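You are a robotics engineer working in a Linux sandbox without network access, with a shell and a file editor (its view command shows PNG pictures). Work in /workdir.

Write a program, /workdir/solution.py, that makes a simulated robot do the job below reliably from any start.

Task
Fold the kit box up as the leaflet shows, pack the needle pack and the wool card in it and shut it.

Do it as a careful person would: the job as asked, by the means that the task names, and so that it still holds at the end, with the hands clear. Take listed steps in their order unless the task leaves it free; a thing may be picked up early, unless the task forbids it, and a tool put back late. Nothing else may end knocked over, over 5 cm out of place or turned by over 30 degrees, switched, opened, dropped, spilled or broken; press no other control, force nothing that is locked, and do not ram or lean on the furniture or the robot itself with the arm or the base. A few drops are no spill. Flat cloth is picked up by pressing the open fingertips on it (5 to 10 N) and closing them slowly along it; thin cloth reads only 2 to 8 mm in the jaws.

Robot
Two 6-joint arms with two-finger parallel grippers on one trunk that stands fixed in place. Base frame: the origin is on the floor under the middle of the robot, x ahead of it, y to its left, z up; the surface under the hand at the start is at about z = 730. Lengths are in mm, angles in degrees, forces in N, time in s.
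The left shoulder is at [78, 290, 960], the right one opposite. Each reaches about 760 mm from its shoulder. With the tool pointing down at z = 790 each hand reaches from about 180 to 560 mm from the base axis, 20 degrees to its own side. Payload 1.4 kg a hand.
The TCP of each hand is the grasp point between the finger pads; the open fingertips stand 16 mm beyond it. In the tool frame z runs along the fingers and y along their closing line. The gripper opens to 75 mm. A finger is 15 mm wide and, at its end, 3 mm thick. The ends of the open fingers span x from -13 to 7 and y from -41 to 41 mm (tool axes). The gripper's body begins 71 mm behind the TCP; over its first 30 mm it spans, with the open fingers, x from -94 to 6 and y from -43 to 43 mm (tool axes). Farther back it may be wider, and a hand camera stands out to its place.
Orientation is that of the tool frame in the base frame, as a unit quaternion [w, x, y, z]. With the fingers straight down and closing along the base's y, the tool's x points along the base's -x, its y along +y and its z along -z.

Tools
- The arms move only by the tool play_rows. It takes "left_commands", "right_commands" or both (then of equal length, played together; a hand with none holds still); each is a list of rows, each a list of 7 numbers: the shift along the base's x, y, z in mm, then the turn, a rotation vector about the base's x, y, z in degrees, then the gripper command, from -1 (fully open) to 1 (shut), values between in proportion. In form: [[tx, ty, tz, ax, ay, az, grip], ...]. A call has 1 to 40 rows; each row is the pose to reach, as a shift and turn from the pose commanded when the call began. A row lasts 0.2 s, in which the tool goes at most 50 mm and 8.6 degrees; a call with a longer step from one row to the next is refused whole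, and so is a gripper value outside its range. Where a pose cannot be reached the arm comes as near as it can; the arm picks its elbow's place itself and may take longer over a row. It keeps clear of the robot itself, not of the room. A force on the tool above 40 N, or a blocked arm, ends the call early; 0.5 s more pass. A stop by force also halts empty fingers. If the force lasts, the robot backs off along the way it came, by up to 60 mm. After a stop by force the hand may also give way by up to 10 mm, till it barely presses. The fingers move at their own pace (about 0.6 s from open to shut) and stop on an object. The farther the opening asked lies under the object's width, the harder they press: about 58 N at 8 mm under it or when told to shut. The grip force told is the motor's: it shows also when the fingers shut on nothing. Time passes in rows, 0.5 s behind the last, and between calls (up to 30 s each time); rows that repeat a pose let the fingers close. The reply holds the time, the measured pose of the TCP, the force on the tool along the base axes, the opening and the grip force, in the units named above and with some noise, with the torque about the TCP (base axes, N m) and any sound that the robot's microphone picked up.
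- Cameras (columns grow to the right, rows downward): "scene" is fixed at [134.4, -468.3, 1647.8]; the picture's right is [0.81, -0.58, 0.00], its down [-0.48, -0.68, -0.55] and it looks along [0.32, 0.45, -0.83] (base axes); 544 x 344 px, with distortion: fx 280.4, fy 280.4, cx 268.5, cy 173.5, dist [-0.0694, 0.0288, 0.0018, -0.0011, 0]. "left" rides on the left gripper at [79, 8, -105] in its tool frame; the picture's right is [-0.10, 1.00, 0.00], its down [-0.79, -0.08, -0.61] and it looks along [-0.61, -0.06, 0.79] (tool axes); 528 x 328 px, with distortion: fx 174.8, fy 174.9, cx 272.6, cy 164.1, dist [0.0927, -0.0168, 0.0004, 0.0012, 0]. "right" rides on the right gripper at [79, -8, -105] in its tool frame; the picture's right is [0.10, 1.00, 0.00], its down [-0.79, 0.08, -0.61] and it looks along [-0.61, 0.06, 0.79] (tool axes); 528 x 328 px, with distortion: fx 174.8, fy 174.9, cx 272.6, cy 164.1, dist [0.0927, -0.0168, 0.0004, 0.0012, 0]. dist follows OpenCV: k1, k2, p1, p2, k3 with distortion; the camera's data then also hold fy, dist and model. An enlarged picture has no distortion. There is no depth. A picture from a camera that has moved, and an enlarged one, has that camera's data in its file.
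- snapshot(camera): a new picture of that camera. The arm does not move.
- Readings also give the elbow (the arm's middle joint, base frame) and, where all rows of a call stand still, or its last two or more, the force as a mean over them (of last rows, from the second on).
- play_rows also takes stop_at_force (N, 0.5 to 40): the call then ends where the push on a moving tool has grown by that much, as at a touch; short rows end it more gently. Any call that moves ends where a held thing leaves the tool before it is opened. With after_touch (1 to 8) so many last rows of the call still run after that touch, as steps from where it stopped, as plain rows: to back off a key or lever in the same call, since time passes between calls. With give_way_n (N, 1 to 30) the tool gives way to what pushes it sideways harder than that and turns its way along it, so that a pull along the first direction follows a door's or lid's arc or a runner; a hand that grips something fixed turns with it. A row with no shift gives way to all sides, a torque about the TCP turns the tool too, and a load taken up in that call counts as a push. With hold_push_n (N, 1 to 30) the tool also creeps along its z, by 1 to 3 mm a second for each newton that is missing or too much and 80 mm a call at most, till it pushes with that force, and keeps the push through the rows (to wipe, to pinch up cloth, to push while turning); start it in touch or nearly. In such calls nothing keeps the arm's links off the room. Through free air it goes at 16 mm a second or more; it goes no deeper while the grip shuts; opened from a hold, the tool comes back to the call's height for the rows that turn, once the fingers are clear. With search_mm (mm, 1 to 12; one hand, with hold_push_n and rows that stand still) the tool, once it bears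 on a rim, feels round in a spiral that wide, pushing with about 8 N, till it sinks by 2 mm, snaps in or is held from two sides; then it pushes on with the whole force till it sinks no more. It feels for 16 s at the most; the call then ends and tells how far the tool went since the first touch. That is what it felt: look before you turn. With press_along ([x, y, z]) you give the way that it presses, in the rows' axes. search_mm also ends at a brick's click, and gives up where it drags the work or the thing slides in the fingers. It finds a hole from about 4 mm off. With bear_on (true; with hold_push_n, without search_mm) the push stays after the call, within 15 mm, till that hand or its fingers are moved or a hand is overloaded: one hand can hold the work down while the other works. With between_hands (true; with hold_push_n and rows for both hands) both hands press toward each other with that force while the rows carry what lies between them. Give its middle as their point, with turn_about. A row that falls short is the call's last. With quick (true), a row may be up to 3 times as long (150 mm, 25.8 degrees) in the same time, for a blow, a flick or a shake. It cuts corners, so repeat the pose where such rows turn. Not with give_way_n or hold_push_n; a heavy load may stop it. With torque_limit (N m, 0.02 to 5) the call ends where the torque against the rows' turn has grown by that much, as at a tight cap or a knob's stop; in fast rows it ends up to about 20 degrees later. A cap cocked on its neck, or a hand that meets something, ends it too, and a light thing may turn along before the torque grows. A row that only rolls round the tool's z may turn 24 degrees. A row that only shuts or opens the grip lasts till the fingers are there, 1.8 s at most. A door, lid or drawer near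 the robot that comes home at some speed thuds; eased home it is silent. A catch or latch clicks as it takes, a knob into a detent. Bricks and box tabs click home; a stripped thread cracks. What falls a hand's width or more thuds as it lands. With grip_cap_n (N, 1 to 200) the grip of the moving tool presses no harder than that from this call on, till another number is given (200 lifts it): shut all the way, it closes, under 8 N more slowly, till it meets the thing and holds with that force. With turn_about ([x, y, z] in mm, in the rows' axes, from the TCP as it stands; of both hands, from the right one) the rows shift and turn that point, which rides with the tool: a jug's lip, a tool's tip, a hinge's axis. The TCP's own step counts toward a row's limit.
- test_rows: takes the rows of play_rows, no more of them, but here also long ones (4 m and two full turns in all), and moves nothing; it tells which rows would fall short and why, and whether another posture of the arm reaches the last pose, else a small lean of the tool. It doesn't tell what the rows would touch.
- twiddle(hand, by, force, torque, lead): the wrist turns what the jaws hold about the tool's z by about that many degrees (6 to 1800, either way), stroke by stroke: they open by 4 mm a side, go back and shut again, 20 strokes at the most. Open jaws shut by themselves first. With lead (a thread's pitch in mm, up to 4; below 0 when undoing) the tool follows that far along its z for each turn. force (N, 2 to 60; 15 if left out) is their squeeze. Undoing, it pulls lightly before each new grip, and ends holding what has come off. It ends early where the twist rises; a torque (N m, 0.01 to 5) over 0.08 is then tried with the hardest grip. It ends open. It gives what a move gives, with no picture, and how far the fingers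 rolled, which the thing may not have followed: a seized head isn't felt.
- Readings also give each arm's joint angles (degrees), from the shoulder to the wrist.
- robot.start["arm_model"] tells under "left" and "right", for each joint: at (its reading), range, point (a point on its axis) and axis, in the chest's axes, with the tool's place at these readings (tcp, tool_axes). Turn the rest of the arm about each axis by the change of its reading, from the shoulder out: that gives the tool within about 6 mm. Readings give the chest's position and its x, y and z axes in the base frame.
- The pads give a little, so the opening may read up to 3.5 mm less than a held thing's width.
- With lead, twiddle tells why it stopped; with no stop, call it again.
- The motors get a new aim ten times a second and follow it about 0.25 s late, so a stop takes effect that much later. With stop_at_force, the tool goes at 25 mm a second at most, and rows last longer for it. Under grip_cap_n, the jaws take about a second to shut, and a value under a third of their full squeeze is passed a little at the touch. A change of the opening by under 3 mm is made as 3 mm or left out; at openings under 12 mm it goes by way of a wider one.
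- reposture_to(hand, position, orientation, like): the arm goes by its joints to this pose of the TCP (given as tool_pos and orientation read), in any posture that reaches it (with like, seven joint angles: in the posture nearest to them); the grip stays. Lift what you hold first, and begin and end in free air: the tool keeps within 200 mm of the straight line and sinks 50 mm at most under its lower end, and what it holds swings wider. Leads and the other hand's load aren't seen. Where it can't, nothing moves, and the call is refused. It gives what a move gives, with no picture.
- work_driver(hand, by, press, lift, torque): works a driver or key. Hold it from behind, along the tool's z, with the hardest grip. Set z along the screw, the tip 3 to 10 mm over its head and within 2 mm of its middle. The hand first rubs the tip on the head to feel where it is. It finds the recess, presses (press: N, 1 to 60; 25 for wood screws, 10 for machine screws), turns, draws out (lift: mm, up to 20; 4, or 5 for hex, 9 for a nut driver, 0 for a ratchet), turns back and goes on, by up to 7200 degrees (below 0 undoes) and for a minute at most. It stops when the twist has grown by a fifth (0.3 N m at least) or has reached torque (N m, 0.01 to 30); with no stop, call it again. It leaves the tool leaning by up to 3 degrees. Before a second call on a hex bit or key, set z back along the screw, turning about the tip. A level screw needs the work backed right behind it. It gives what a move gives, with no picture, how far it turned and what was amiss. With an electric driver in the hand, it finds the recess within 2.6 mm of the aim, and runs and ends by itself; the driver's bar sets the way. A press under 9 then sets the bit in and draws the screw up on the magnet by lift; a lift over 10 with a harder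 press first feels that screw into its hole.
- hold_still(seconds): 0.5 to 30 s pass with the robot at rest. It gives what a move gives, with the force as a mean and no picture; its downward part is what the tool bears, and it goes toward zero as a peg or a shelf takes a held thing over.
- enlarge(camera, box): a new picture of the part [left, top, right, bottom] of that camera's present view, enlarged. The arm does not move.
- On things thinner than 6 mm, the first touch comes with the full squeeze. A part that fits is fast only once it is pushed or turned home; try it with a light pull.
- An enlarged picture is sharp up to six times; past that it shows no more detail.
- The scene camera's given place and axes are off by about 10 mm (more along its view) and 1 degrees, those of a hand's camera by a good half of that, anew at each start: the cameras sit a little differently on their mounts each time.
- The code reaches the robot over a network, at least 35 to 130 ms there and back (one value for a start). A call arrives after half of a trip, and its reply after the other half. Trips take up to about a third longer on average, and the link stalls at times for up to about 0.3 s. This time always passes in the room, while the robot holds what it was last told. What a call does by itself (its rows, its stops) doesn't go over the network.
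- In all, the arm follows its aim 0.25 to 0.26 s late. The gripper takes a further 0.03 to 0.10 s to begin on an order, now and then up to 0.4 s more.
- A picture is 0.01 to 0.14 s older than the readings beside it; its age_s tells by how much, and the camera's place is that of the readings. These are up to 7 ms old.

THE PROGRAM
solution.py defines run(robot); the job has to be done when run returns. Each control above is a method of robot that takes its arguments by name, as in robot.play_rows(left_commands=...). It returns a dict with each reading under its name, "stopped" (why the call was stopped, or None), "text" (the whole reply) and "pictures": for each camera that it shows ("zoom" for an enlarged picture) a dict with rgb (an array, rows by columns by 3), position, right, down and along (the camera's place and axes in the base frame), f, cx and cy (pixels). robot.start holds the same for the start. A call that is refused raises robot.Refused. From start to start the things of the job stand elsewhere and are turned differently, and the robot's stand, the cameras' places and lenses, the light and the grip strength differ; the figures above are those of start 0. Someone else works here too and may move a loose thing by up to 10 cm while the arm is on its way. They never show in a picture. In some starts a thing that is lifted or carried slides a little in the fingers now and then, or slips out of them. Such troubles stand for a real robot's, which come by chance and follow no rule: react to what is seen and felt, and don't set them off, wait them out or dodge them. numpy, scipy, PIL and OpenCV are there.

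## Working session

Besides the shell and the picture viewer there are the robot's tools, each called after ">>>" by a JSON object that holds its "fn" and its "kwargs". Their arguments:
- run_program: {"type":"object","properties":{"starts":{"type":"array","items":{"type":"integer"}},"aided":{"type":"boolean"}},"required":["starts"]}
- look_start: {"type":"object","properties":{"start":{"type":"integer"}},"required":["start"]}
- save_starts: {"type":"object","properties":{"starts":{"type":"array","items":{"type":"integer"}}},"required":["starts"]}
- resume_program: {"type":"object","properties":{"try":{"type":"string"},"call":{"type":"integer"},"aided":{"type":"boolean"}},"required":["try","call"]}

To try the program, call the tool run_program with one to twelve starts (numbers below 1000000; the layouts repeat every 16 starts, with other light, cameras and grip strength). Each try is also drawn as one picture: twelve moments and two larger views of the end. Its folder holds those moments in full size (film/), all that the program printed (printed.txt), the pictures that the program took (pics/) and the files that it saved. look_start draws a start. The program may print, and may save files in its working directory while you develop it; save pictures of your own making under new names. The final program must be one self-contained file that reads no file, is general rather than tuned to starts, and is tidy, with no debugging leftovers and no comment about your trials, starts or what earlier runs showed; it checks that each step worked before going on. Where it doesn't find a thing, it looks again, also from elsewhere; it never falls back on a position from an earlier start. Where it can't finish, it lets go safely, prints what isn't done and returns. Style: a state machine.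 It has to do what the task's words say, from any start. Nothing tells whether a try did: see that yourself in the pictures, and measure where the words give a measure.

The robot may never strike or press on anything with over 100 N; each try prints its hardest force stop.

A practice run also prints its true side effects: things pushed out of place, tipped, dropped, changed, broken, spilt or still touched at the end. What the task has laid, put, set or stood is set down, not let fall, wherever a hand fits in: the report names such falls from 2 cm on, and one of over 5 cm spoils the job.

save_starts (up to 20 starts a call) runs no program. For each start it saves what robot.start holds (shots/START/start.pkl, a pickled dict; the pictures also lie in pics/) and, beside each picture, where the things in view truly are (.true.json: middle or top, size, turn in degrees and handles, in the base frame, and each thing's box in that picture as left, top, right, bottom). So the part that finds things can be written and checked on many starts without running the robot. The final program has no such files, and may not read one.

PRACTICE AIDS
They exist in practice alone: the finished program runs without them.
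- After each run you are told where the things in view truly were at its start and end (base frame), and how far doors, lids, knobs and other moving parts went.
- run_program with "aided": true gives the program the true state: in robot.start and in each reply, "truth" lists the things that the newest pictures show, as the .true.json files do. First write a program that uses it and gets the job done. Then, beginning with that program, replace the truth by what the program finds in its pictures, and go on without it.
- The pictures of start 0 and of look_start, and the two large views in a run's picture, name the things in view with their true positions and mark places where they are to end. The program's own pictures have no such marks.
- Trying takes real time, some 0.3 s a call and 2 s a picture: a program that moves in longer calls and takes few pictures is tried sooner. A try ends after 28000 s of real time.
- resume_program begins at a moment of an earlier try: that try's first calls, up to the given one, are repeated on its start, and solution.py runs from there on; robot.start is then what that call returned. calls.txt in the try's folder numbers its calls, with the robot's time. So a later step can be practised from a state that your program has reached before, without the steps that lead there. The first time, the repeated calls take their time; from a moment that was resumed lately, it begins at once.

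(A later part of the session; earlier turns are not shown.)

>>> {"fn": "run_program", "kwargs": {"starts": [40,48,49,50,51,53,54,57,58,61,62,63], "aided": true}}

```text
start 40: the program ran to its end; ended at 2465 s after 1203 calls; force stops 1, the hardest at 40 N; side effects: none; picture: runs/092_start40/film.png
truly, at the start (base frame, mm): kit box middle [512.0, 70.0, 731.0], turned -173.0 degrees; needle pack middle [659.0, -326.0, 740.0], turned 150.0 degrees; kit box inside top [512.0, 68.0, 733.0], turned -173.0 degrees; wool card middle [578.0, 352.0, 739.0], turned -74.0 degrees; kit box right lid wing middle [434.0, -143.0, 731.0], turned to 0.0 degrees (shut 90.0, open 0.0); kit box lid flap middle [545.0, -220.0, 731.0], turned to 0.0 degrees (shut 90.0, open 0.0)
truly, at the end (base frame, mm): kit box middle [452.0, 46.0, 731.0], turned 176.0 degrees
truly, parts that move: kit box right lid wing turns from 90 (shut) to 0 (open) degrees: 0 at the start, 0 to 164.9 on the way, 95.2 at the end; kit box lid flap turns from 90 (shut) to 0 (open) degrees: 0 at the start, -12.3 to 144.8 on the way, 84.8 at the end; kit box right front ear turns from 90 (shut) to 0 (open) degrees: -0 at the start, -51.6 to 156.6 on the way, 89.6 at the end; kit box right side turns from 90 (shut) to 0 (open) degrees: -0 at the start, -0 to 155.8 on the way, 89.8 at the end; kit box wall top turns from 90 (shut) to 0 (open) degrees: -0 at the start, -0.9 to 97.8 on the way, 92.5 at the end; kit box front wall turns from 90 (shut) to 0 (open) degrees: -0 at the start, -3.2 to 90.6 on the way, 89.5 at the end; kit box inner wall turns from 90 (shut) to 0 (open) degrees: -0 at the start, -0 to 110.8 on the way, 86.7 at the end; kit box right back ear turns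 from 90 (shut) to 0 (open) degrees: 0 at the start, -51.9 to 156.7 on the way, 89.5 at the end
While folding the sides up: the robot stopped a move.
While folding the sides up: the robot stopped a move.
While folding the sides up: the robot stopped a move.
While folding the sides up: the robot stopped a move.
While folding the ears in: the robot stopped a move.
The box is folded, packed and shut.

start 48: the program ran to its end; ended at 2258 s after 1100 calls; force stops 0; side effects: none; picture: runs/092_start48/film.png
truly, at the start (base frame, mm): kit box middle [518.0, 38.0, 731.0], turned 3.0 degrees; needle pack middle [576.0, -267.0, 740.0], turned -43.0 degrees; kit box inside top [518.0, 39.0, 733.0], turned 3.0 degrees; wool card middle [592.0, 423.0, 739.0], turned 131.0 degrees; thread reel middle [627.0, -540.0, 751.0], turned -90.0 degrees; kit box left lid wing middle [406.0, 235.0, 731.0], turned to 0.0 degrees (shut 90.0, open 0.0); kit box lid flap middle [503.0, 329.0, 731.0], turned to 0.0 degrees (shut 90.0, open 0.0); yellow t-shirt middle [516.0, -810.0, 732.0], its own corners (two of the hem, then the upper outer ends) [[333.0, -945.0, 732.0], [334.0, -676.0, 735.0], [603.0, -601.0, 733.0], [603.0, -1019.0, 733.0]], the middle of its top edge [676.0, -810.0, 732.0], 100% lying open; kit box lid middle [508.0, 237.0, 731.0], turned to 0.0 degrees (shut 90.0, open 0.0)
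truly, at the end (base frame, mm): kit box middle [413.0, -43.0, 731.0], turned 3.0 degrees; needle pack middle [411.0, -5.0, 743.0], turned 1.0 degrees; wool card middle [411.0, -61.0, 742.0], turned -177.0 degrees; thread reel middle [627.0, -540.0, 751.0], turned -90.0 degrees; kit box wall top middle [416.0, -116.0, 782.0], turned to 93.5 degrees (shut 90.0, open 0.0); kit box front wall middle [417.0, -120.0, 757.0], turned to 89.5 degrees (shut 90.0, open 0.0); kit box inner wall middle [416.0, -112.0, 757.0], turned to 85.7 degrees (shut 90.0, open 0.0)
truly, parts that move: kit box left lid wing turns from 90 (shut) to 0 (open) degrees: 0 at the start, 0 to 163.7 on the way, 94.7 at the end; kit box lid flap turns from 90 (shut) to 0 (open) degrees: 0 at the start, -11.4 to 120.1 on the way, 85.4 at the end; kit box lid turns from 90 (shut) to 0 (open) degrees: 0 at the start, -0.8 to 94.9 on the way, 94.4 at the end; kit box left back ear turns from 90 (shut) to 0 (open) degrees: 0 at the start, -44.1 to 156.6 on the way, 89.5 at the end; kit box left side turns from 90 (shut) to 0 (open) degrees: -0 at the start, -0 to 153.4 on the way, 89.8 at the end; kit box back wall turns from 90 (shut) to 0 (open) degrees: -0 at the start, -3.5 to 90.5 on the way, 87.6 at the end; kit box left front ear turns from 90 (shut) to 0 (open) degrees: -0 at the start, -43.7 to 156.8 on the way, 89.6 at the end; kit box right lid wing turns from 90 (shut) to 0 (open) degrees: 0 at the start, 0 to 151.5 on the way, 88 at the end
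While folding the wings and the flap of the lid: the robot stopped a move.
While folding the wings and the flap of the lid: the robot stopped a move.
The box is folded, packed and shut.

start 49: the program ran to its end; ended at 2211 s after 1034 calls; force stops 1, the hardest at 40 N; side effects: none; picture: runs/092_start49/film.png
truly, at the start (base frame, mm): kit box middle [404.0, 8.0, 731.0], turned 32.0 degrees; needle pack middle [506.0, -290.0, 740.0], turned -146.0 degrees; kit box inside top [403.0, 10.0, 733.0], turned 32.0 degrees; wool card middle [445.0, 330.0, 739.0], turned -92.0 degrees; kit box lid middle [299.0, 177.0, 731.0], turned to 0.0 degrees (shut 90.0, open 0.0); kit box back wall middle [350.0, 95.0, 731.0], turned to 0.0 degrees (shut 90.0, open 0.0); kit box left lid wing middle [211.0, 127.0, 731.0], turned to 0.0 degrees (shut 90.0, open 0.0); kit box left back ear middle [255.0, 35.0, 731.0], turned to 0.0 degrees (shut 90.0, open 0.0); kit box lid flap middle [250.0, 256.0, 731.0], turned to 0.0 degrees (shut 90.0, open 0.0); kit box right lid wing middle [383.0, 234.0, 731.0], turned to 0.0 degrees (shut 90.0, open 0.0); kit box right back ear middle [445.0, 154.0, 731.0], turned to 0.0 degrees (shut 90.0, open 0.0); kit box left side middle [309.0, -51.0, 731.0], turned to -0.0 degrees (shut 90.0, open 0.0); kit box right side middle [499.0, 67.0, 731.0], turned to 0.0 degrees (shut 90.0, open 0.0); thread reel middle [527.0, -540.0, 751.0], turned -90.0 degrees; kit box front wall middle [458.0, -79.0, 731.0], turned to -0.0 degrees (shut 90.0, open 0.0); kit box left front ear middle [363.0, -138.0, 731.0], turned to -0.0 degrees (shut 90.0, open 0.0)
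truly, at the end (base frame, mm): kit box middle [402.0, -39.0, 731.0], turned 3.0 degrees; needle pack middle [402.0, -3.0, 743.0], turned -178.0 degrees; kit box inside top [401.0, -37.0, 733.0], turned 3.0 degrees; wool card middle [407.0, -59.0, 742.0], turned 3.0 degrees; thread reel middle [527.0, -540.0, 751.0], turned -90.0 degrees; yellow t-shirt middle [415.0, -810.0, 732.0], its own corners (two of the hem, then the upper outer ends) [[233.0, -945.0, 732.0], [233.0, -676.0, 735.0], [503.0, -601.0, 733.0], [503.0, -1019.0, 733.0]], the middle of its top edge [576.0, -810.0, 732.0], 100% lying open; kit box wall top middle [405.0, -112.0, 783.0], turned to 89.9 degrees (shut 90.0, open 0.0); kit box front wall middle [405.0, -116.0, 757.0], turned to 89.4 degrees (shut 90.0, open 0.0); kit box inner wall middle [405.0, -108.0, 757.0], turned to 89.3 degrees (shut 90.0, open 0.0)
truly, parts that move: kit box lid turns from 90 (shut) to 0 (open) degrees: 0 at the start, -0.8 to 94.9 on the way, 94.9 at the end; kit box back wall turns from 90 (shut) to 0 (open) degrees: 0 at the start, -3.3 to 90.5 on the way, 87.8 at the end; kit box left lid wing turns from 90 (shut) to 0 (open) degrees: 0 at the start, 0 to 168.9 on the way, 97.8 at the end; kit box left back ear turns from 90 (shut) to 0 (open) degrees: 0 at the start, -46.5 to 156.4 on the way, 89.6 at the end; kit box lid flap turns from 90 (shut) to 0 (open) degrees: 0 at the start, -11.4 to 117.8 on the way, 84.9 at the end; kit box right lid wing turns from 90 (shut) to 0 (open) degrees: 0 at the start, 0 to 148 on the way, 88 at the end; kit box right back ear turns from 90 (shut) to 0 (open) degrees: 0 at the start, -42.2 to 156.3 on the way, 89.6 at the end; kit box left side turns from 90 (shut)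 to 0 (open) degrees: -0 at the start, -0 to 154.2 on the way, 89.7 at the end
While folding the sides up: the robot stopped a move.
While folding the wings and the flap of the lid: the robot stopped a move.
The box is folded, packed and shut.

start 50: the program ran to its end; ended at 2724 s after 1375 calls; force stops 0; side effects: none; picture: runs/092_start50/film.png
truly, at the start (base frame, mm): kit box middle [402.0, -105.0, 731.0], turned 17.0 degrees; needle pack middle [501.0, -377.0, 740.0], turned -116.0 degrees; kit box inside top [402.0, -104.0, 733.0], turned 17.0 degrees; wool card middle [514.0, 271.0, 739.0], turned -162.0 degrees; kit box left lid wing middle [245.0, 57.0, 731.0], turned to 0.0 degrees (shut 90.0, open 0.0); kit box lid middle [343.0, 85.0, 731.0], turned to 0.0 degrees (shut 90.0, open 0.0); kit box lid flap middle [315.0, 173.0, 731.0], turned to 0.0 degrees (shut 90.0, open 0.0); kit box left back ear middle [265.0, -42.0, 731.0], turned to 0.0 degrees (shut 90.0, open 0.0); kit box back wall middle [372.0, -8.0, 731.0], turned to -0.0 degrees (shut 90.0, open 0.0); kit box right lid wing middle [438.0, 118.0, 731.0], turned to 0.0 degrees (shut 90.0, open 0.0); kit box right back ear middle [479.0, 25.0, 731.0], turned to 0.0 degrees (shut 90.0, open 0.0); kit box left side middle [295.0, -139.0, 731.0], turned to -0.0 degrees (shut 90.0, open 0.0); kit box left front ear middle [326.0, -237.0, 731.0], turned to -0.0 degrees (shut 90.0, open 0.0); kit box right side middle [509.0, -72.0, 731.0], turned to -0.0 degrees (shut 90.0, open 0.0); thread reel middle [527.0, -640.0, 751.0], turned -90.0 degrees; kit box inner wall middle [450.0, -258.0, 731.0], turned to -0.0 degrees (shut 90.0, open 0.0)
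truly, at the end (base frame, mm): kit box middle [393.0, -52.0, 776.0], turned 1.0 degrees; needle pack middle [501.0, -377.0, 740.0], turned -116.0 degrees; kit box inside top [393.0, -50.0, 776.0], turned 1.0 degrees; wool card middle [518.0, 371.0, 739.0], turned -162.0 degrees; kit box lid flap middle [389.0, 210.0, 753.0], turned to 73.4 degrees (shut 90.0, open 0.0); thread reel middle [527.0, -640.0, 751.0], turned -90.0 degrees; kit box left lid wing middle [308.0, 135.0, 752.0], turned to 90.1 degrees (shut 90.0, open 0.0); kit box left front ear middle [337.0, -98.0, 839.0], turned to 89.6 degrees (shut 90.0, open 0.0); kit box front wall middle [394.0, -100.0, 841.0], turned to 89.4 degrees (shut 90.0, open 0.0); kit box lid middle [390.0, 133.0, 732.0], turned to 0.6 degrees (shut 90.0, open 0.0); kit box inner wall middle [394.0, -94.0, 837.0], turned to 89.8 degrees (shut 90.0, open 0.0); kit box wall top middle [394.0, -83.0, 860.0], turned to 89.4 degrees (shut 90.0, open 0.0)
truly, parts that move: kit box left lid wing turns from 90 (shut) to 0 (open) degrees: 0 at the start, 0 to 156.5 on the way, 90.1 at the end; kit box lid turns from 90 (shut) to 0 (open) degrees: 0 at the start, -0.3 to 16.2 on the way, 0.6 at the end; kit box lid flap turns from 90 (shut) to 0 (open) degrees: 0 at the start, -14.5 to 124.6 on the way, 73.4 at the end; kit box left back ear turns from 90 (shut) to 0 (open) degrees: 0 at the start, -48.2 to 156.8 on the way, 88.9 at the end; kit box back wall turns from 90 (shut) to 0 (open) degrees: -0 at the start, -2.9 to 90.4 on the way, 35.2 at the end; kit box right lid wing turns from 90 (shut) to 0 (open) degrees: 0 at the start, 0 to 158.9 on the way, 91.2 at the end; kit box right back ear turns from 90 (shut) to 0 (open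) degrees: 0 at the start, -48.1 to 156.5 on the way, 89.1 at the end; kit box left side turns from 90 (shut) to 0 (open) degrees: -0 at the start, -0 to 154.7 on the way, 89.9 at the end
While folding the sides up: the robot stopped a move.
While folding the wings and the flap of the lid: the robot stopped a move.
While folding the wings and the flap of the lid: the robot stopped a move.
While folding the wings and the flap of the lid: the robot stopped a move.
While folding the wings and the flap of the lid: the robot stopped a move.
While folding the wings and the flap of the lid: the robot stopped a move.
Not done: folding the wings and the flap of the lid, packing the box, shutting the lid

start 51: the program ran to its end; ended at 2315 s after 1151 calls; force stops 1, the hardest at 40 N; side effects: none; picture: runs/092_start51/film.png
truly, at the start (base frame, mm): kit box middle [504.0, -41.0, 731.0], turned 141.0 degrees; needle pack middle [508.0, -380.0, 740.0], turned -32.0 degrees; kit box inside top [503.0, -42.0, 733.0], turned 141.0 degrees; wool card middle [542.0, 315.0, 739.0], turned 175.0 degrees; kit box lid middle [380.0, -196.0, 731.0], turned to 0.0 degrees (shut 90.0, open 0.0); kit box right lid wing middle [298.0, -135.0, 731.0], turned to 0.0 degrees (shut 90.0, open 0.0); kit box lid flap middle [322.0, -268.0, 731.0], turned to 0.0 degrees (shut 90.0, open 0.0); kit box back wall middle [440.0, -121.0, 731.0], turned to 0.0 degrees (shut 90.0, open 0.0); kit box right back ear middle [353.0, -50.0, 731.0], turned to 0.0 degrees (shut 90.0, open 0.0); kit box left lid wing middle [457.0, -262.0, 731.0], turned to 0.0 degrees (shut 90.0, open 0.0); kit box left back ear middle [528.0, -190.0, 731.0], turned to 0.0 degrees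 (shut 90.0, open 0.0); kit box right side middle [417.0, 29.0, 731.0], turned to -0.0 degrees (shut 90.0, open 0.0); kit box left side middle [592.0, -111.0, 731.0], turned to 0.0 degrees (shut 90.0, open 0.0); kit box front wall middle [568.0, 39.0, 731.0], turned to -0.0 degrees (shut 90.0, open 0.0); kit box right front ear middle [481.0, 109.0, 731.0], turned to -0.0 degrees (shut 90.0, open 0.0); kit box wall top middle [586.0, 61.0, 731.0], turned to -0.0 degrees (shut 90.0, open 0.0)
truly, at the end (base frame, mm): kit box wall top middle [413.0, 114.0, 782.0], turned to 93.6 degrees (shut 90.0, open 0.0); kit box front wall middle [413.0, 117.0, 757.0], turned to 89.5 degrees (shut 90.0, open 0.0); thread reel middle [627.0, -590.0, 751.0], turned -90.0 degrees
truly, parts that move: kit box lid turns from 90 (shut) to 0 (open) degrees: 0 at the start, -0.8 to 94.9 on the way, 94.9 at the end; kit box right lid wing turns from 90 (shut) to 0 (open) degrees: 0 at the start, 0 to 163.9 on the way, 94.4 at the end; kit box lid flap turns from 90 (shut) to 0 (open) degrees: 0 at the start, -10 to 121.3 on the way, 84.8 at the end; kit box back wall turns from 90 (shut) to 0 (open) degrees: 0 at the start, -1.7 to 90.5 on the way, 87.7 at the end; kit box right back ear turns from 90 (shut) to 0 (open) degrees: 0 at the start, -51.7 to 156.2 on the way, 89.5 at the end; kit box left lid wing turns from 90 (shut) to 0 (open) degrees: 0 at the start, 0 to 165.6 on the way, 94.9 at the end; kit box left back ear turns from 90 (shut) to 0 (open) degrees: 0 at the start, -34 to 156.5 on the way, 89.5 at the end; kit box right side turns from 90 (shut) to 0 (open) degrees: -0 at the start, -0 to 155.8 on the way, 89.8 at the end
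While folding the sides up: the robot stopped a move.
The box is folded, packed and shut.

start 53: the program ran to its end; ended at 2442 s after 1197 calls; force stops 3, the hardest at 40 N; side effects: none; picture: runs/092_start53/film.png
truly, at the start (base frame, mm): kit box middle [406.0, 194.0, 731.0], turned 174.0 degrees; needle pack middle [484.0, -218.0, 740.0], turned 29.0 degrees; kit box inside top [406.0, 193.0, 733.0], turned 174.0 degrees; wool card middle [430.0, 486.0, 739.0], turned 71.0 degrees; kit box inner wall middle [423.0, 353.0, 731.0], turned to -0.0 degrees (shut 90.0, open 0.0); kit box wall top middle [420.0, 325.0, 731.0], turned to -0.0 degrees (shut 90.0, open 0.0); thread reel middle [527.0, -440.0, 751.0], turned -90.0 degrees; kit box right front ear middle [306.0, 308.0, 731.0], turned to -0.0 degrees (shut 90.0, open 0.0); kit box front wall middle [417.0, 296.0, 731.0], turned to -0.0 degrees (shut 90.0, open 0.0); kit box right side middle [295.0, 206.0, 731.0], turned to -0.0 degrees (shut 90.0, open 0.0); kit box left front ear middle [529.0, 285.0, 731.0], turned to -0.0 degrees (shut 90.0, open 0.0); kit box left side middle [518.0, 183.0, 731.0], turned to -0.0 degrees (shut 90.0, open 0.0); yellow t-shirt middle [415.0, -710.0, 732.0], its own corners (two of the hem, then the upper outer ends) [[233.0, -845.0, 732.0], [233.0, -576.0, 735.0], [503.0, -501.0, 733.0], [503.0, -919.0, 733.0]], the middle of its top edge [576.0, -710.0, 732.0], 100% lying open; kit box right back ear middle [284.0, 105.0, 731.0], turned to 0.0 degrees (shut 90.0, open 0.0); kit box back wall middle [396.0, 93.0, 731.0], turned to -0.0 degrees (shut 90.0, open 0.0); kit box lid flap middle [376.0, -96.0, 731.0], turned to 0.0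 degrees (shut 90.0, open 0.0)
truly, at the end (base frame, mm): thread reel middle [527.0, -440.0, 751.0], turned -90.0 degrees; yellow t-shirt middle [415.0, -710.0, 732.0], its own corners (two of the hem, then the upper outer ends) [[233.0, -845.0, 732.0], [233.0, -576.0, 735.0], [503.0, -501.0, 733.0], [503.0, -919.0, 733.0]], the middle of its top edge [576.0, -710.0, 732.0], 100% lying open; kit box right front ear middle [346.0, 115.0, 757.0], turned to 89.6 degrees (shut 90.0, open 0.0); kit box wall top middle [403.0, 113.0, 783.0], turned to 90.4 degrees (shut 90.0, open 0.0); kit box front wall middle [403.0, 116.0, 757.0], turned to 89.4 degrees (shut 90.0, open 0.0)
truly, parts that move: kit box inner wall turns from 90 (shut) to 0 (open) degrees: -0 at the start, -0 to 108.2 on the way, 88.8 at the end; kit box wall top turns from 90 (shut) to 0 (open) degrees: -0 at the start, -1.3 to 98 on the way, 90.4 at the end; kit box right front ear turns from 90 (shut) to 0 (open) degrees: -0 at the start, -42.4 to 156.6 on the way, 89.6 at the end; kit box front wall turns from 90 (shut) to 0 (open) degrees: -0 at the start, -2.7 to 90.6 on the way, 89.4 at the end; kit box right side turns from 90 (shut) to 0 (open) degrees: -0 at the start, -0 to 152.9 on the way, 89.7 at the end; kit box left front ear turns from 90 (shut) to 0 (open) degrees: -0 at the start, -30.4 to 156 on the way, 89.6 at the end; kit box left side turns from 90 (shut) to 0 (open) degrees: -0 at the start, -0 to 149.6 on the way, 89.7 at the end; kit box right back ear turns from 90 (shut) to 0 (open) degrees: 0 at the start, -42.8 to 157.5 on the way, 89.5 at the end
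While folding the sides up: the robot stopped a move.
While folding the sides up: the robot stopped a move.
While folding the sides up: the robot stopped a move.
While folding the back wall up: the robot stopped a move.
While folding the wings and the flap of the lid: the robot stopped a move.
The box is folded, packed and shut.

start 54: the program ran to its end; ended at 2229 s after 1093 calls; force stops 2, the hardest at 40 N; side effects: none; picture: runs/092_start54/film.png
truly, at the start (base frame, mm): kit box middle [375.0, 128.0, 731.0], turned -3.0 degrees; needle pack middle [472.0, -206.0, 740.0], turned -117.0 degrees; kit box inside top [375.0, 130.0, 733.0], turned -3.0 degrees; wool card middle [490.0, 497.0, 739.0], turned -166.0 degrees; thread reel middle [527.0, -440.0, 751.0], turned -90.0 degrees; kit box left lid wing middle [283.0, 335.0, 731.0], turned to 0.0 degrees (shut 90.0, open 0.0); kit box lid flap middle [389.0, 420.0, 731.0], turned to 0.0 degrees (shut 90.0, open 0.0); yellow t-shirt middle [415.0, -710.0, 732.0], its own corners (two of the hem, then the upper outer ends) [[233.0, -845.0, 732.0], [233.0, -576.0, 735.0], [503.0, -501.0, 733.0], [503.0, -919.0, 733.0]], the middle of its top edge [576.0, -710.0, 732.0], 100% lying open; kit box lid middle [384.0, 327.0, 731.0], turned to 0.0 degrees (shut 90.0, open 0.0); kit box left back ear middle [268.0, 235.0, 731.0], turned to 0.0 degrees (shut 90.0, open 0.0); kit box back wall middle [380.0, 230.0, 731.0], turned to -0.0 degrees (shut 90.0, open 0.0); kit box right lid wing middle [486.0, 326.0, 731.0], turned to 0.0 degrees (shut 90.0, open 0.0)
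truly, at the end (base frame, mm): kit box middle [389.0, -11.0, 731.0], turned 3.0 degrees; needle pack middle [389.0, 27.0, 743.0], turned -177.0 degrees; kit box inside top [389.0, -9.0, 733.0], turned 3.0 degrees; wool card middle [392.0, -30.0, 742.0], turned -177.0 degrees; thread reel middle [527.0, -440.0, 751.0], turned -90.0 degrees; yellow t-shirt middle [415.0, -710.0, 732.0], its own corners (two of the hem, then the upper outer ends) [[233.0, -845.0, 732.0], [233.0, -576.0, 735.0], [503.0, -501.0, 733.0], [503.0, -919.0, 733.0]], the middle of its top edge [576.0, -710.0, 732.0], 100% lying open; kit box left front ear middle [335.0, -87.0, 757.0], turned to 89.6 degrees (shut 90.0, open 0.0)
truly, parts that move: kit box left lid wing turns from 90 (shut) to 0 (open) degrees: 0 at the start, 0 to 155.5 on the way, 88.1 at the end; kit box lid flap turns from 90 (shut) to 0 (open) degrees: 0 at the start, -9.5 to 122.2 on the way, 84.9 at the end; kit box lid turns from 90 (shut) to 0 (open) degrees: 0 at the start, -0.4 to 94.8 on the way, 94.8 at the end; kit box left back ear turns from 90 (shut) to 0 (open) degrees: 0 at the start, -42.4 to 156.4 on the way, 89.6 at the end; kit box back wall turns from 90 (shut) to 0 (open) degrees: -0 at the start, -3.1 to 90.5 on the way, 87.7 at the end; kit box right lid wing turns from 90 (shut) to 0 (open) degrees: 0 at the start, 0 to 165.5 on the way, 93.8 at the end; kit box left side turns from 90 (shut) to 0 (open) degrees: -0 at the start, -0 to 152.9 on the way, 89.7 at the end; kit box left front ear turns from 90 (shut) to 0 (open) degrees: -0 at the start, -42.1 to 156.2 on the way, 89.6 at the end
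While folding the sides up: the robot stopped a move.
While folding the sides up: the robot stopped a move.
The box is folded, packed and shut.

start 57: the program ran to its end; ended at 2435 s after 1217 calls; force stops 2, the hardest at 40 N; side effects: none; picture: runs/092_start57/film.png
truly, at the start (base frame, mm): kit box middle [368.0, 71.0, 731.0], turned 35.0 degrees; needle pack middle [400.0, -234.0, 740.0], turned -7.0 degrees; kit box inside top [367.0, 72.0, 733.0], turned 35.0 degrees; wool card middle [466.0, 472.0, 739.0], turned 154.0 degrees; kit box left front ear middle [335.0, -78.0, 731.0], turned to -0.0 degrees (shut 90.0, open 0.0); kit box left side middle [276.0, 6.0, 731.0], turned to -0.0 degrees (shut 90.0, open 0.0); kit box back wall middle [309.0, 154.0, 731.0], turned to 0.0 degrees (shut 90.0, open 0.0); kit box lid middle [253.0, 234.0, 731.0], turned to 0.0 degrees (shut 90.0, open 0.0); kit box left back ear middle [217.0, 89.0, 731.0], turned to 0.0 degrees (shut 90.0, open 0.0); kit box left lid wing middle [168.0, 178.0, 731.0], turned to 0.0 degrees (shut 90.0, open 0.0); kit box right back ear middle [401.0, 218.0, 731.0], turned to 0.0 degrees (shut 90.0, open 0.0); kit box right lid wing middle [334.0, 295.0, 731.0], turned to 0.0 degrees (shut 90.0, open 0.0); kit box front wall middle [427.0, -13.0, 731.0], turned to -0.0 degrees (shut 90.0, open 0.0); kit box wall top middle [443.0, -36.0, 731.0], turned to 0.0 degrees (shut 90.0, open 0.0); kit box lid flap middle [200.0, 309.0, 731.0], turned to 0.0 degrees (shut 90.0, open 0.0); kit box inner wall middle [460.0, -60.0, 731.0], turned to 0.0 degrees (shut 90.0, open 0.0)
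truly, at the end (base frame, mm): kit box middle [394.0, -47.0, 731.0], turned 2.0 degrees; needle pack middle [391.0, -11.0, 743.0], turned 1.0 degrees; kit box inside top [393.0, -45.0, 733.0], turned 2.0 degrees; wool card middle [392.0, -67.0, 742.0], turned -178.0 degrees; yellow t-shirt middle [365.0, -760.0, 732.0], its own corners (two of the hem, then the upper outer ends) [[183.0, -895.0, 732.0], [183.0, -626.0, 735.0], [453.0, -551.0, 733.0], [453.0, -969.0, 733.0]], the middle of its top edge [526.0, -760.0, 732.0], 100% lying open; kit box left front ear middle [339.0, -122.0, 757.0], turned to 89.6 degrees (shut 90.0, open 0.0); kit box wall top middle [396.0, -120.0, 783.0], turned to 89.3 degrees (shut 90.0, open 0.0); kit box front wall middle [396.0, -124.0, 757.0], turned to 89.4 degrees (shut 90.0, open 0.0); kit box inner wall middle [396.0, -116.0, 757.0], turned to 90.1 degrees (shut 90.0, open 0.0); kit box lid flap middle [396.0, -112.0, 755.0], turned to 84.7 degrees (shut 90.0, open 0.0)
truly, parts that move: kit box left front ear turns from 90 (shut) to 0 (open) degrees: -0 at the start, -43.6 to 157.3 on the way, 89.6 at the end; kit box left side turns from 90 (shut) to 0 (open) degrees: -0 at the start, -0 to 153.3 on the way, 89.7 at the end; kit box back wall turns from 90 (shut) to 0 (open) degrees: 0 at the start, -4.5 to 90.5 on the way, 87.7 at the end; kit box lid turns from 90 (shut) to 0 (open) degrees: 0 at the start, -1.3 to 94.9 on the way, 94.9 at the end; kit box left back ear turns from 90 (shut) to 0 (open) degrees: 0 at the start, -44 to 157.2 on the way, 89.5 at the end; kit box left lid wing turns from 90 (shut) to 0 (open) degrees: 0 at the start, 0 to 165.4 on the way, 94.9 at the end; kit box right back ear turns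 from 90 (shut) to 0 (open) degrees: 0 at the start, -33 to 156.9 on the way, 89.5 at the end; kit box right lid wing turns from 90 (shut) to 0 (open) degrees: 0 at the start, 0 to 157.3 on the way, 91.2 at the end
While folding the sides up: the robot stopped a move.
While folding the sides up: the robot stopped a move.
While folding the sides up: the robot stopped a move.
While folding the wings and the flap of the lid: the robot stopped a move.
While folding the wings and the flap of the lid: the robot stopped a move.
The box is folded, packed and shut.

start 58: the program ran to its end; ended at 2294 s after 1109 calls; force stops 0; side effects: none; picture: runs/092_start58/film.png
truly, at the start (base frame, mm): kit box middle [463.0, -15.0, 731.0], turned -11.0 degrees; needle pack middle [587.0, -294.0, 740.0], turned -75.0 degrees; kit box inside top [463.0, -14.0, 733.0], turned -11.0 degrees; wool card middle [600.0, 351.0, 739.0], turned -35.0 degrees; kit box lid flap middle [521.0, 271.0, 731.0], turned to 0.0 degrees (shut 90.0, open 0.0); kit box left lid wing middle [404.0, 203.0, 731.0], turned to 0.0 degrees (shut 90.0, open 0.0); kit box inner wall middle [431.0, -172.0, 731.0], turned to -0.0 degrees (shut 90.0, open 0.0); kit box wall top middle [437.0, -144.0, 731.0], turned to -0.0 degrees (shut 90.0, open 0.0); kit box lid middle [502.0, 180.0, 731.0], turned to 0.0 degrees (shut 90.0, open 0.0); kit box left front ear middle [333.0, -93.0, 731.0], turned to -0.0 degrees (shut 90.0, open 0.0)
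truly, at the end (base frame, mm): kit box middle [409.0, -31.0, 731.0], turned 1.0 degrees; needle pack middle [411.0, 1.0, 743.0], turned 1.0 degrees; kit box inside top [408.0, -30.0, 733.0], turned 1.0 degrees; wool card middle [411.0, -54.0, 742.0], turned 0.0 degrees; kit box left front ear middle [353.0, -106.0, 757.0], turned to 89.6 degrees (shut 90.0, open 0.0)
truly, parts that move: kit box lid flap turns from 90 (shut) to 0 (open) degrees: 0 at the start, -11.8 to 116.6 on the way, 84.8 at the end; kit box left lid wing turns from 90 (shut) to 0 (open) degrees: 0 at the start, 0 to 163.3 on the way, 94.1 at the end; kit box inner wall turns from 90 (shut) to 0 (open) degrees: -0 at the start, -0 to 110.2 on the way, 89.3 at the end; kit box wall top turns from 90 (shut) to 0 (open) degrees: -0 at the start, -1.5 to 97 on the way, 89.9 at the end; kit box lid turns from 90 (shut) to 0 (open) degrees: 0 at the start, -0.2 to 94.9 on the way, 94.9 at the end; kit box left front ear turns from 90 (shut) to 0 (open) degrees: -0 at the start, -44.8 to 156.9 on the way, 89.6 at the end; kit box left back ear turns from 90 (shut) to 0 (open) degrees: 0 at the start, -45.2 to 156.5 on the way, 89.5 at the end; kit box left side turns from 90 (shut) to 0 (open) degrees: -0 at the start, -0 to 153.8 on the way, 89.7 at the end
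While folding the wings and the flap of the lid: the robot stopped a move.
The box is folded, packed and shut.

start 61: the program ran to its end; ended at 2204 s after 1121 calls; force stops 0; side effects: none; picture: runs/092_start61/film.png
truly, at the start (base frame, mm): kit box middle [437.0, -40.0, 731.0], turned -7.0 degrees; needle pack middle [436.0, -327.0, 740.0], turned -57.0 degrees; kit box inside top [438.0, -38.0, 733.0], turned -7.0 degrees; wool card middle [612.0, 381.0, 739.0], turned -78.0 degrees; kit box left front ear middle [314.0, -129.0, 731.0], turned to -0.0 degrees (shut 90.0, open 0.0); kit box left side middle [326.0, -27.0, 731.0], turned to -0.0 degrees (shut 90.0, open 0.0); kit box front wall middle [426.0, -141.0, 731.0], turned to -0.0 degrees (shut 90.0, open 0.0); kit box wall top middle [422.0, -170.0, 731.0], turned to -0.0 degrees (shut 90.0, open 0.0); kit box inner wall middle [419.0, -198.0, 731.0], turned to -0.0 degrees (shut 90.0, open 0.0); kit box left back ear middle [338.0, 74.0, 731.0], turned to 0.0 degrees (shut 90.0, open 0.0); kit box right front ear middle [537.0, -154.0, 731.0], turned to -0.0 degrees (shut 90.0, open 0.0); kit box back wall middle [449.0, 62.0, 731.0], turned to -0.0 degrees (shut 90.0, open 0.0); kit box right side middle [549.0, -53.0, 731.0], turned to -0.0 degrees (shut 90.0, open 0.0); kit box lid flap middle [471.0, 250.0, 731.0], turned to 0.0 degrees (shut 90.0, open 0.0); kit box left lid wing middle [360.0, 173.0, 731.0], turned to 0.0 degrees (shut 90.0, open 0.0); kit box right back ear middle [560.0, 48.0, 731.0], turned to 0.0 degrees (shut 90.0, open 0.0)
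truly, at the end (base frame, mm): kit box middle [398.0, -37.0, 731.0], turned 5.0 degrees; needle pack middle [395.0, -5.0, 743.0], turned 5.0 degrees; kit box inside top [398.0, -36.0, 733.0], turned 5.0 degrees; wool card middle [405.0, -61.0, 742.0], turned -175.0 degrees; thread reel middle [527.0, -590.0, 751.0], turned -90.0 degrees; kit box wall top middle [405.0, -111.0, 783.0], turned to 90.3 degrees (shut 90.0, open 0.0); kit box front wall middle [405.0, -114.0, 757.0], turned to 89.4 degrees (shut 90.0, open 0.0); kit box inner wall middle [404.0, -107.0, 757.0], turned to 88.9 degrees (shut 90.0, open 0.0); kit box lid flap middle [404.0, -102.0, 755.0], turned to 84.8 degrees (shut 90.0, open 0.0)
truly, parts that move: kit box left front ear turns from 90 (shut) to 0 (open) degrees: -0 at the start, -52.4 to 157.2 on the way, 89.6 at the end; kit box left side turns from 90 (shut) to 0 (open) degrees: -0 at the start, -0 to 156 on the way, 89.7 at the end; kit box front wall turns from 90 (shut) to 0 (open) degrees: -0 at the start, -1.1 to 90.5 on the way, 89.4 at the end; kit box wall top turns from 90 (shut) to 0 (open) degrees: -0 at the start, -1.1 to 97.9 on the way, 90.3 at the end; kit box inner wall turns from 90 (shut) to 0 (open) degrees: -0 at the start, -0 to 110.5 on the way, 88.9 at the end; kit box left back ear turns from 90 (shut) to 0 (open) degrees: 0 at the start, -52.7 to 155.8 on the way, 89.5 at the end; kit box right front ear turns from 90 (shut) to 0 (open) degrees: -0 at the start, -42.8 to 156.5 on the way, 89.6 at the end; kit box back wall turns from 90 (shut) to 0 (open) degrees: -0 at the start, -3.2 to 90.5 on the way, 87.7 at the end
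While folding the wings and the flap of the lid: the robot stopped a move.
While folding the wings and the flap of the lid: the robot stopped a move.
The box is folded, packed and shut.

start 62: the program ran to its end; ended at 1764 s after 822 calls; force stops 1, the hardest at 40 N; side effects: none; picture: runs/092_start62/film.png
truly, at the start (base frame, mm): kit box middle [452.0, -86.0, 731.0], turned -27.0 degrees; needle pack middle [579.0, -345.0, 740.0], turned -76.0 degrees; kit box inside top [453.0, -85.0, 733.0], turned -27.0 degrees; wool card middle [528.0, 324.0, 739.0], turned 37.0 degrees; thread reel middle [627.0, -640.0, 751.0], turned -90.0 degrees; kit box inner wall middle [380.0, -229.0, 731.0], turned to -0.0 degrees (shut 90.0, open 0.0); kit box wall top middle [393.0, -203.0, 731.0], turned to -0.0 degrees (shut 90.0, open 0.0); kit box right front ear middle [506.0, -228.0, 731.0], turned to -0.0 degrees (shut 90.0, open 0.0); kit box left lid wing middle [453.0, 140.0, 731.0], turned to 0.0 degrees (shut 90.0, open 0.0); kit box front wall middle [406.0, -177.0, 731.0], turned to -0.0 degrees (shut 90.0, open 0.0)
truly, at the end (base frame, mm): kit box middle [412.0, -50.0, 732.0], turned 2.0 degrees; needle pack middle [579.0, -345.0, 740.0], turned -76.0 degrees; kit box inside top [412.0, -48.0, 733.0], turned 2.0 degrees; wool card middle [550.0, 361.0, 739.0], turned 37.0 degrees; kit box lid flap middle [403.0, 242.0, 732.0], turned to 0.5 degrees (shut 90.0, open 0.0); kit box left lid wing middle [304.0, 149.0, 732.0], turned to 0.8 degrees (shut 90.0, open 0.0); kit box wall top middle [415.0, -123.0, 784.0], turned to 70.3 degrees (shut 90.0, open 0.0); kit box lid middle [406.0, 150.0, 731.0], turned to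 0.0 degrees (shut 90.0, open 0.0); kit box front wall middle [415.0, -126.0, 757.0], turned to 89.5 degrees (shut 90.0, open 0.0); kit box inner wall middle [415.0, -118.0, 760.0], turned to 105.5 degrees (shut 90.0, open 0.0)
truly, parts that move: kit box inner wall turns from 90 (shut) to 0 (open) degrees: -0 at the start, -0 to 110.2 on the way, 105.5 at the end; kit box wall top turns from 90 (shut) to 0 (open) degrees: -0 at the start, -1.3 to 97.8 on the way, 70.3 at the end; kit box right front ear turns from 90 (shut) to 0 (open) degrees: -0 at the start, -31.8 to 156.7 on the way, 89.6 at the end; kit box left lid wing turns from 90 (shut) to 0 (open) degrees: 0 at the start, 0 to 1 on the way, 0.8 at the end; kit box front wall turns from 90 (shut) to 0 (open) degrees: -0 at the start, -3.7 to 90.6 on the way, 89.5 at the end; kit box left back ear turns from 90 (shut) to 0 (open) degrees: 0 at the start, -41.2 to 156.9 on the way, 91.1 at the end; kit box left side turns from 90 (shut) to 0 (open) degrees: 0 at the start, 0 to 152.6 on the way, 88.9 at the end; kit box lid turns from 90 (shut) to 0 (open) degrees: 0 at the start, -0.2 to 2.2 on the way, 0 at the end
While folding the sides up: the robot stopped a move.
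While folding the sides up: the robot stopped a move.
While locking the inner wall: the robot stopped a move.
Not done: locking the inner wall, folding the back wall up, folding the wings and the flap of the lid, packing the box, shutting the lid

start 63: the program ran to its end; ended at 2744 s after 1382 calls; force stops 1, the hardest at 42 N; side effects: none; picture: runs/092_start63/film.png
truly, at the start (base frame, mm): kit box middle [443.0, 50.0, 731.0], turned -23.0 degrees; needle pack middle [490.0, -221.0, 740.0], turned -45.0 degrees; kit box inside top [443.0, 52.0, 733.0], turned -23.0 degrees; wool card middle [515.0, 435.0, 739.0], turned -1.0 degrees; kit box left lid wing middle [427.0, 276.0, 731.0], turned to 0.0 degrees (shut 90.0, open 0.0); thread reel middle [577.0, -490.0, 751.0], turned -90.0 degrees; kit box lid flap middle [556.0, 319.0, 731.0], turned to 0.0 degrees (shut 90.0, open 0.0); kit box left back ear middle [379.0, 187.0, 731.0], turned to 0.0 degrees (shut 90.0, open 0.0); kit box lid middle [520.0, 234.0, 731.0], turned to 0.0 degrees (shut 90.0, open 0.0); kit box inner wall middle [381.0, -97.0, 731.0], turned to -0.0 degrees (shut 90.0, open 0.0)
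truly, at the end (base frame, mm): kit box middle [408.0, -23.0, 731.0], turned 2.0 degrees; needle pack middle [404.0, 14.0, 743.0], turned 2.0 degrees; kit box inside top [407.0, -21.0, 733.0], turned 2.0 degrees; wool card middle [410.0, -41.0, 742.0], turned 2.0 degrees; thread reel middle [577.0, -490.0, 751.0], turned -90.0 degrees; yellow t-shirt middle [465.0, -760.0, 732.0], its own corners (two of the hem, then the upper outer ends) [[283.0, -895.0, 732.0], [283.0, -626.0, 735.0], [553.0, -551.0, 733.0], [553.0, -969.0, 733.0]], the middle of its top edge [626.0, -760.0, 732.0], 100% lying open; kit box left front ear middle [353.0, -98.0, 757.0], turned to 89.6 degrees (shut 90.0, open 0.0)
truly, parts that move: kit box left lid wing turns from 90 (shut) to 0 (open) degrees: 0 at the start, 0 to 165.7 on the way, 96.4 at the end; kit box lid flap turns from 90 (shut) to 0 (open) degrees: 0 at the start, -13.1 to 140.7 on the way, 85 at the end; kit box left back ear turns from 90 (shut) to 0 (open) degrees: 0 at the start, -43.9 to 157.2 on the way, 89.7 at the end; kit box lid turns from 90 (shut) to 0 (open) degrees: 0 at the start, -0.4 to 94.9 on the way, 94.7 at the end; kit box inner wall turns from 90 (shut) to 0 (open) degrees: -0 at the start, -0 to 108.5 on the way, 89.6 at the end; kit box left side turns from 90 (shut) to 0 (open) degrees: -0 at the start, -0 to 153.3 on the way, 89.7 at the end; kit box left front ear turns from 90 (shut) to 0 (open) degrees: -0 at the start, -43.6 to 156.7 on the way, 89.6 at the end; kit box back wall turns from 90 (shut) to 0 (open) degrees: -0 at the start, -2.8 to 90.5 on the way, 87.9 at the end
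While folding the wings and the flap of the lid: the robot stopped a move.
While folding the wings and the flap of the lid: the robot stopped a move.
The box is folded, packed and shut.
```

```bash
cd /workdir && python3 sm.py 092
```

```text
092_start40 edge365 make_: sides:sli3,ls6,blk4,swes2,rs5 ears:sli2,fole4,F40 front:iw2,pulf wall_:benw inner:clickclick,locf back_:lf2,rail lid_c:lea7,llw4,rlw5,lf4 pack:tra2 shut:shul | err [11. -4.] sd [1.6 7.6] q 0.82
    T 1 the robot stopped a move@sides:1900/stroke:1390
    T 3 the robot stopped a move@sides:1900/stroke:1386
    T 1 the robot stopped a move@ears:1920/arrange:1880/slide:1336
    END None #1203 t=2464.5 real=1245 [452, 46] 176.0 t0 bw=88 fw=90 iw=87 lbe=90 lfe=90 llw=97 ls=90 l=95 lf=85 rbe=90 rfe=90 rlw=95 rs=90 wt=92 ([454.0, 64.0, 742.0], -5.0) ([449.0, 8.0, 743.0], 176.0)
092_start48 edge295 make_: sides:sli3,rs5,swes2,ls5 ears:sli2,fole4 front:iw2,pulf wall_:benw inner:clickclick,locf back_:lf2,rail lid_c:lea6,rlw5,blk2,llw4,lf4 pack:tra2 shut:shul | err [-5.  0.] sd [1.5 7. ] q 0.81
    T 2 the robot stopped a move@lid_creases:1991/stroke:1386
    END None #1100 t=2258.1 real=1170 [413, -43] 3.0 t0 bw=88 fw=90 iw=86 lbe=90 lfe=90 llw=95 ls=90 l=94 lf=85 rbe=90 rfe=90 rlw=88 rs=90 wt=94 ([411.0, -61.0, 742.0], -177.0) ([411.0, -5.0, 743.0], 1.0)
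092_start49 edge210 make_:sho sides:sli4,rs6,F40,swes2,ls5 ears:sli2,fole4 front:iw2,pulf wall_:benw inner:clickclick,locf back_:lf2,rail lid_c:lea4,rlw4,blk,llw4,lf3 pack:tra2 shut:shul | err [ 4. -9.] sd [1.7 6. ] q 0.84
    T 1 the robot stopped a move@sides:1900/stroke:1386
    T 1 the robot stopped a move@lid_creases:1991/stroke:1386
    END None #1034 t=2211.4 real=1113 [402, -39] 3.0 t0 bw=88 fw=89 iw=89 lbe=90 lfe=90 llw=98 ls=90 l=95 lf=85 rbe=90 rfe=90 rlw=88 rs=90 wt=90 ([407.0, -59.0, 742.0], 3.0) ([402.0, -3.0, 743.0], -178.0)
092_start50 edge200 make_:sho sides:sli2,rs5,blk,swes2,ls4 ears:sli2,fole4 front:iw3,pulf wall_:benw inner:clickclick,locf back_:lf2,rail lid_c:lea7,rlw7,blk5,llw6,lf16 | err [ 0. -6.] sd [1.9 7.7] q 0.76
    T 1 the robot stopped a move@sides:1900/stroke:1386
    T 4 the robot stopped a move@lid_creases:1991/stroke:1386
    T 1 the robot stopped a move@lid_creases:1991/stroke:1388
    END lid_creases #1375 t=2724.1 real=1380 [393, -52] 1.0 t35 bw=35 fw=89 iw=90 lbe=89 lfe=90 llw=90 ls=90 lf=73 rbe=89 rfe=90 rlw=91 rs=90 wt=89 ([518.0, 371.0, 739.0], -162.0) ([501.0, -377.0, 740.0], -116.0)
092_start51 edge305 make_: sides:body,sli4,ls5,swes2,F40,rs5 ears:sli,fole4 front:iw3,pulf wall_:benw inner:clickclick,locf back_:lf2,rail lid_c:lea6,llw4,rlw5,lf3 pack:tra2 shut:shul | err [3. 2.] sd [1.8 6.5] q 0.81
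    T 1 the robot stopped a move@sides:1897/arrange_for:1890/arrange:1880/slide:1336
    END None #1151 t=2314.9 real=1176 [409, 40] 177.0 t0 bw=88 fw=90 iw=86 lbe=90 lfe=90 llw=95 ls=90 l=95 lf=85 rbe=90 rfe=90 rlw=94 rs=90 wt=94 ([413.0, 59.0, 742.0], 178.0) ([410.0, 5.0, 743.0], -2.0)
092_start53 edge258 edge205 make_:sho sides:sli4,ls8,F402,blk,swes2,rs4 ears:sli2,fole4 front:iw2,pulf wall_:benw inner:clickclick,locf back_:lf2,F40,lea,rail lid_c:lea3,llw4,blk,rlw4,lf3 pack:tra2 shut:shul | err [1. 0.] sd [1.3 6.7] q 0.74
    T 3 the robot stopped a move@sides:1900/stroke:1386
    T 1 the robot stopped a move@back_wall:1973/raise_lid:1582/take_flap:1466
    T 1 the robot stopped a move@lid_creases:1991/stroke:1386
    END None #1197 t=2442.0 real=1224 [400, 40] 178.0 t0 bw=88 fw=89 iw=89 lbe=90 lfe=90 llw=88 ls=90 l=95 lf=85 rbe=90 rfe=90 rlw=95 rs=90 wt=90 ([400.0, 60.0, 742.0], -2.0) ([397.0, 2.0, 743.0], -2.0)
092_start54 edge205 make_:sho sides:rs4,sli2,swes2,F402,ls5 ears:sli2,fole4 front:iw3,pulf wall_:benw inner:clickclick,locf back_:lf2,rail lid_c:lea2,rlw4,llw4,lf3 pack:tra3,OUT shut:shul | err [3. 1.] sd [1.3 6.5] q 0.81
    T 1 the robot stopped a move@sides:1897/arrange_for:1890/arrange:1880/slide:1345
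    T 1 the robot stopped a move@sides:1900/stroke:1386
    END None #1093 t=2229.3 real=1159 [389, -11] 3.0 t0 bw=88 fw=89 iw=89 lbe=90 lfe=90 llw=88 ls=90 l=95 lf=85 rbe=90 rfe=90 rlw=94 rs=90 wt=90 ([392.0, -30.0, 742.0], -177.0) ([389.0, 27.0, 743.0], -177.0)
092_start57 edge150 make_:sho sides:sli6,F402,rs5,blk,swes2,ls5 ears:sli2,fole4 front:iw3,pulf wall_:benw inner:clickclick,locf back_:lf2,rail lid_c:lea5,rlw4,blk2,llw4,lf3 pack:tra2 shut:shul | err [-2. -0.] sd [1.2 6.5] q 0.78
    T 1 the robot stopped a move@sides:1897/arrange_for:1888/arrange:1880/slide:1345
    T 2 the robot stopped a move@sides:1900/stroke:1386
    T 2 the robot stopped a move@lid_creases:1991/stroke:1386
    END None #1217 t=2434.9 real=1255 [394, -47] 2.0 t0 bw=88 fw=89 iw=90 lbe=90 lfe=90 llw=95 ls=90 l=95 lf=85 rbe=90 rfe=90 rlw=91 rs=90 wt=89 ([392.0, -67.0, 742.0], -178.0) ([391.0, -11.0, 743.0], 1.0)
092_start58 edge310 make_: sides:sli2,rs5,swes2,ls5 ears:sli2,fole4 front:iw2,pulf wall_:benw inner:clickclick,locf back_:lf2,rail lid_c:lea7,rlw4,blk,llw5,lf4 pack:tra2 shut:shul | err [10.  5.] sd [1.7 6.9] q 0.75
    T 1 the robot stopped a move@lid_creases:1991/stroke:1386
    END None #1109 t=2293.5 real=1202 [409, -31] 1.0 t0 bw=88 fw=89 iw=89 lbe=90 lfe=90 llw=94 ls=90 l=95 lf=85 rbe=90 rfe=90 rlw=88 rs=90 wt=90 ([411.0, -54.0, 742.0], 0.0) ([411.0, 1.0, 743.0], 1.0)
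092_start61 edge200 make_: sides:sli2,rs4,swes2,ls5 ears:sli2,fole4 front:iw2,pulf wall_:benw inner:clickclick,locf back_:lf2,rail lid_c:lea6,rlw5,blk2,llw4,lf5 pack:tra2 shut:shul | err [-1. -4.] sd [1.5 7.1] q 0.75
    T 2 the robot stopped a move@lid_creases:1991/stroke:1386
    END None #1121 t=2204.2 real=1157 [398, -37] 5.0 t0 bw=88 fw=89 iw=89 lbe=90 lfe=90 llw=95 ls=90 l=95 lf=85 rbe=90 rfe=90 rlw=91 rs=90 wt=90 ([405.0, -61.0, 742.0], -175.0) ([395.0, -5.0, 743.0], 5.0)
092_start62 edge295 make_:sho sides:sli6,rs6,blk2,swes2,ls5 ears:sli2,fole4 front:iw3,pulf wall_:benw inner:F40 | err [-6. -2.] sd [1.3 1.4] q 0.82
    T 2 the robot stopped a move@sides:1900/stroke:1386
    T 1 the robot stopped a move@inner_wall:1947/lock_front:1555/work:1314
    END inner_wall #822 t=1764.1 real=903 [412, -50] 2.0 t0 fw=90 iw=106 lbe=91 lfe=90 ls=89 rbe=90 rfe=90 rs=88 wt=70 ([550.0, 361.0, 739.0], 37.0) ([579.0, -345.0, 740.0], -76.0)
092_start63 edge245 make_:sho sides:sli4,rs5,swes2,ls5 ears:fole4,sli front:iw3,pulf wall_:benw inner:clickclick,locf back_:lf2,rail lid_c:lea10,rlw4,blk,llw12,note,lf6 pack:tra2 shut:shul | err [-7.  1.] sd [1.7 6.7] q 0.8
    T 1 the robot stopped a move@lid_creases:1991/stroke:1386
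    T 1 the robot stopped a move@lid_creases:1991/stroke:1388
    END None #1382 t=2743.5 real=1396 [408, -23] 2.0 t0 bw=88 fw=89 iw=90 lbe=90 lfe=90 llw=96 ls=90 l=95 lf=85 rbe=90 rfe=90 rlw=88 rs=90 wt=90 ([410.0, -41.0, 742.0], 2.0) ([404.0, 14.0, 743.0], 2.0)
```

```bash
cd /workdir && sed -n '/== wall_top/,$p' runs/092_start62/log.txt | cut -c1-200 | head -50; grep -n "STATE inner_wall" runs/092_start62/calls_log.txt
```

```text
== wall_top #658 t=1398.2 real=737 [413, -50] 2.0 t0 fw=50 iw=26 lbe=91 lfe=92 ls=87 rbe=91 rfe=92 rs=86
  bend_wall_top #658-690
  see r (407,-48,2) err[-6.2  1.9  0. ] fw=48/50 iw=7/15 wt=37/29 q0.94/490/3
== inner_wall #698 t=1469.6 real=778 [413, -50] 2.0 t0 fw=50 iw=15 lbe=91 lfe=92 ls=87 rbe=91 rfe=92 rs=86 wt=29
  NOTE inner_wall/lock_front:1555 row 2 (right hand): the force on the tool passed its limit at 40 N (the readings are from after the stop); the commanded pose is now the measured one
  TROUBLE Trouble('the robot stopped a move') ['inner_wall:1947', 'w:2130', 'lock_front:1555', 'work:1314', 'move_both:369', 'play:405']
  see r (406,-49,1) err[-7.3  0.1 -0.5] fw=93/90 iw=14/108 q0.82/201/2
  see r (408,-49,2) err[-5.4 -0.3 -0.3] fw=90/90 rs=92/88 ls=89/89 rbe=93/90 lbe=90/91 q0.97/221/2
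  see r (407,-48,2) err[-6.   0.6 -0.3] fw=89/90 rs=92/88 ls=89/89 rbe=93/90 lbe=90/91 q0.98/202/2
  see r (407,-50,2) err[-6.  -1.  -0.4] fw=90/90 rs=91/88 ls=89/89 rbe=93/90 lbe=90/91 q0.94/188/2
  see r (406,-51,2) err[-6.7 -2.  -0.3] fw=90/90 rs=92/88 ls=89/89 rbe=92/90 lbe=90/91 q0.97/216/2
  see r (407,-51,2) err[-6.3 -2.2 -0.3] fw=91/90 rs=91/88 ls=89/89 rbe=90/90 lbe=90/91 q0.93/185/2
  see r (406,-52,2) err[-6.5 -2.7 -0.3] fw=90/90 rs=91/88 ls=89/89 rbe=90/90 lbe=90/91 q0.96/216/2
  see r (407,-51,2) err[-5.5 -1.4 -0.3] fw=92/90 rs=92/88 ls=89/89 rbe=90/90 lbe=90/91 q0.96/227/2
END inner_wall #822 t=1764.1 real=903 [412, -50] 2.0 t0 fw=90 iw=106 lbe=91 lfe=90 ls=89 rbe=90 rfe=90 rs=88 wt=70 ([550.0, 361.0, 739.0], 37.0) ([579.0, -345.0, 740.0], -76.0)
729:STATE inner_wall 698 1469.6
781:STATE inner_wall 746 1556.6
791:STATE inner_wall 756 1581.7
804:STATE inner_wall 769 1609.0
814:STATE inner_wall 779 1639.2
824:STATE inner_wall 789 1668.9
834:STATE inner_wall 799 1698.1
845:STATE inner_wall 810 1729.1
```

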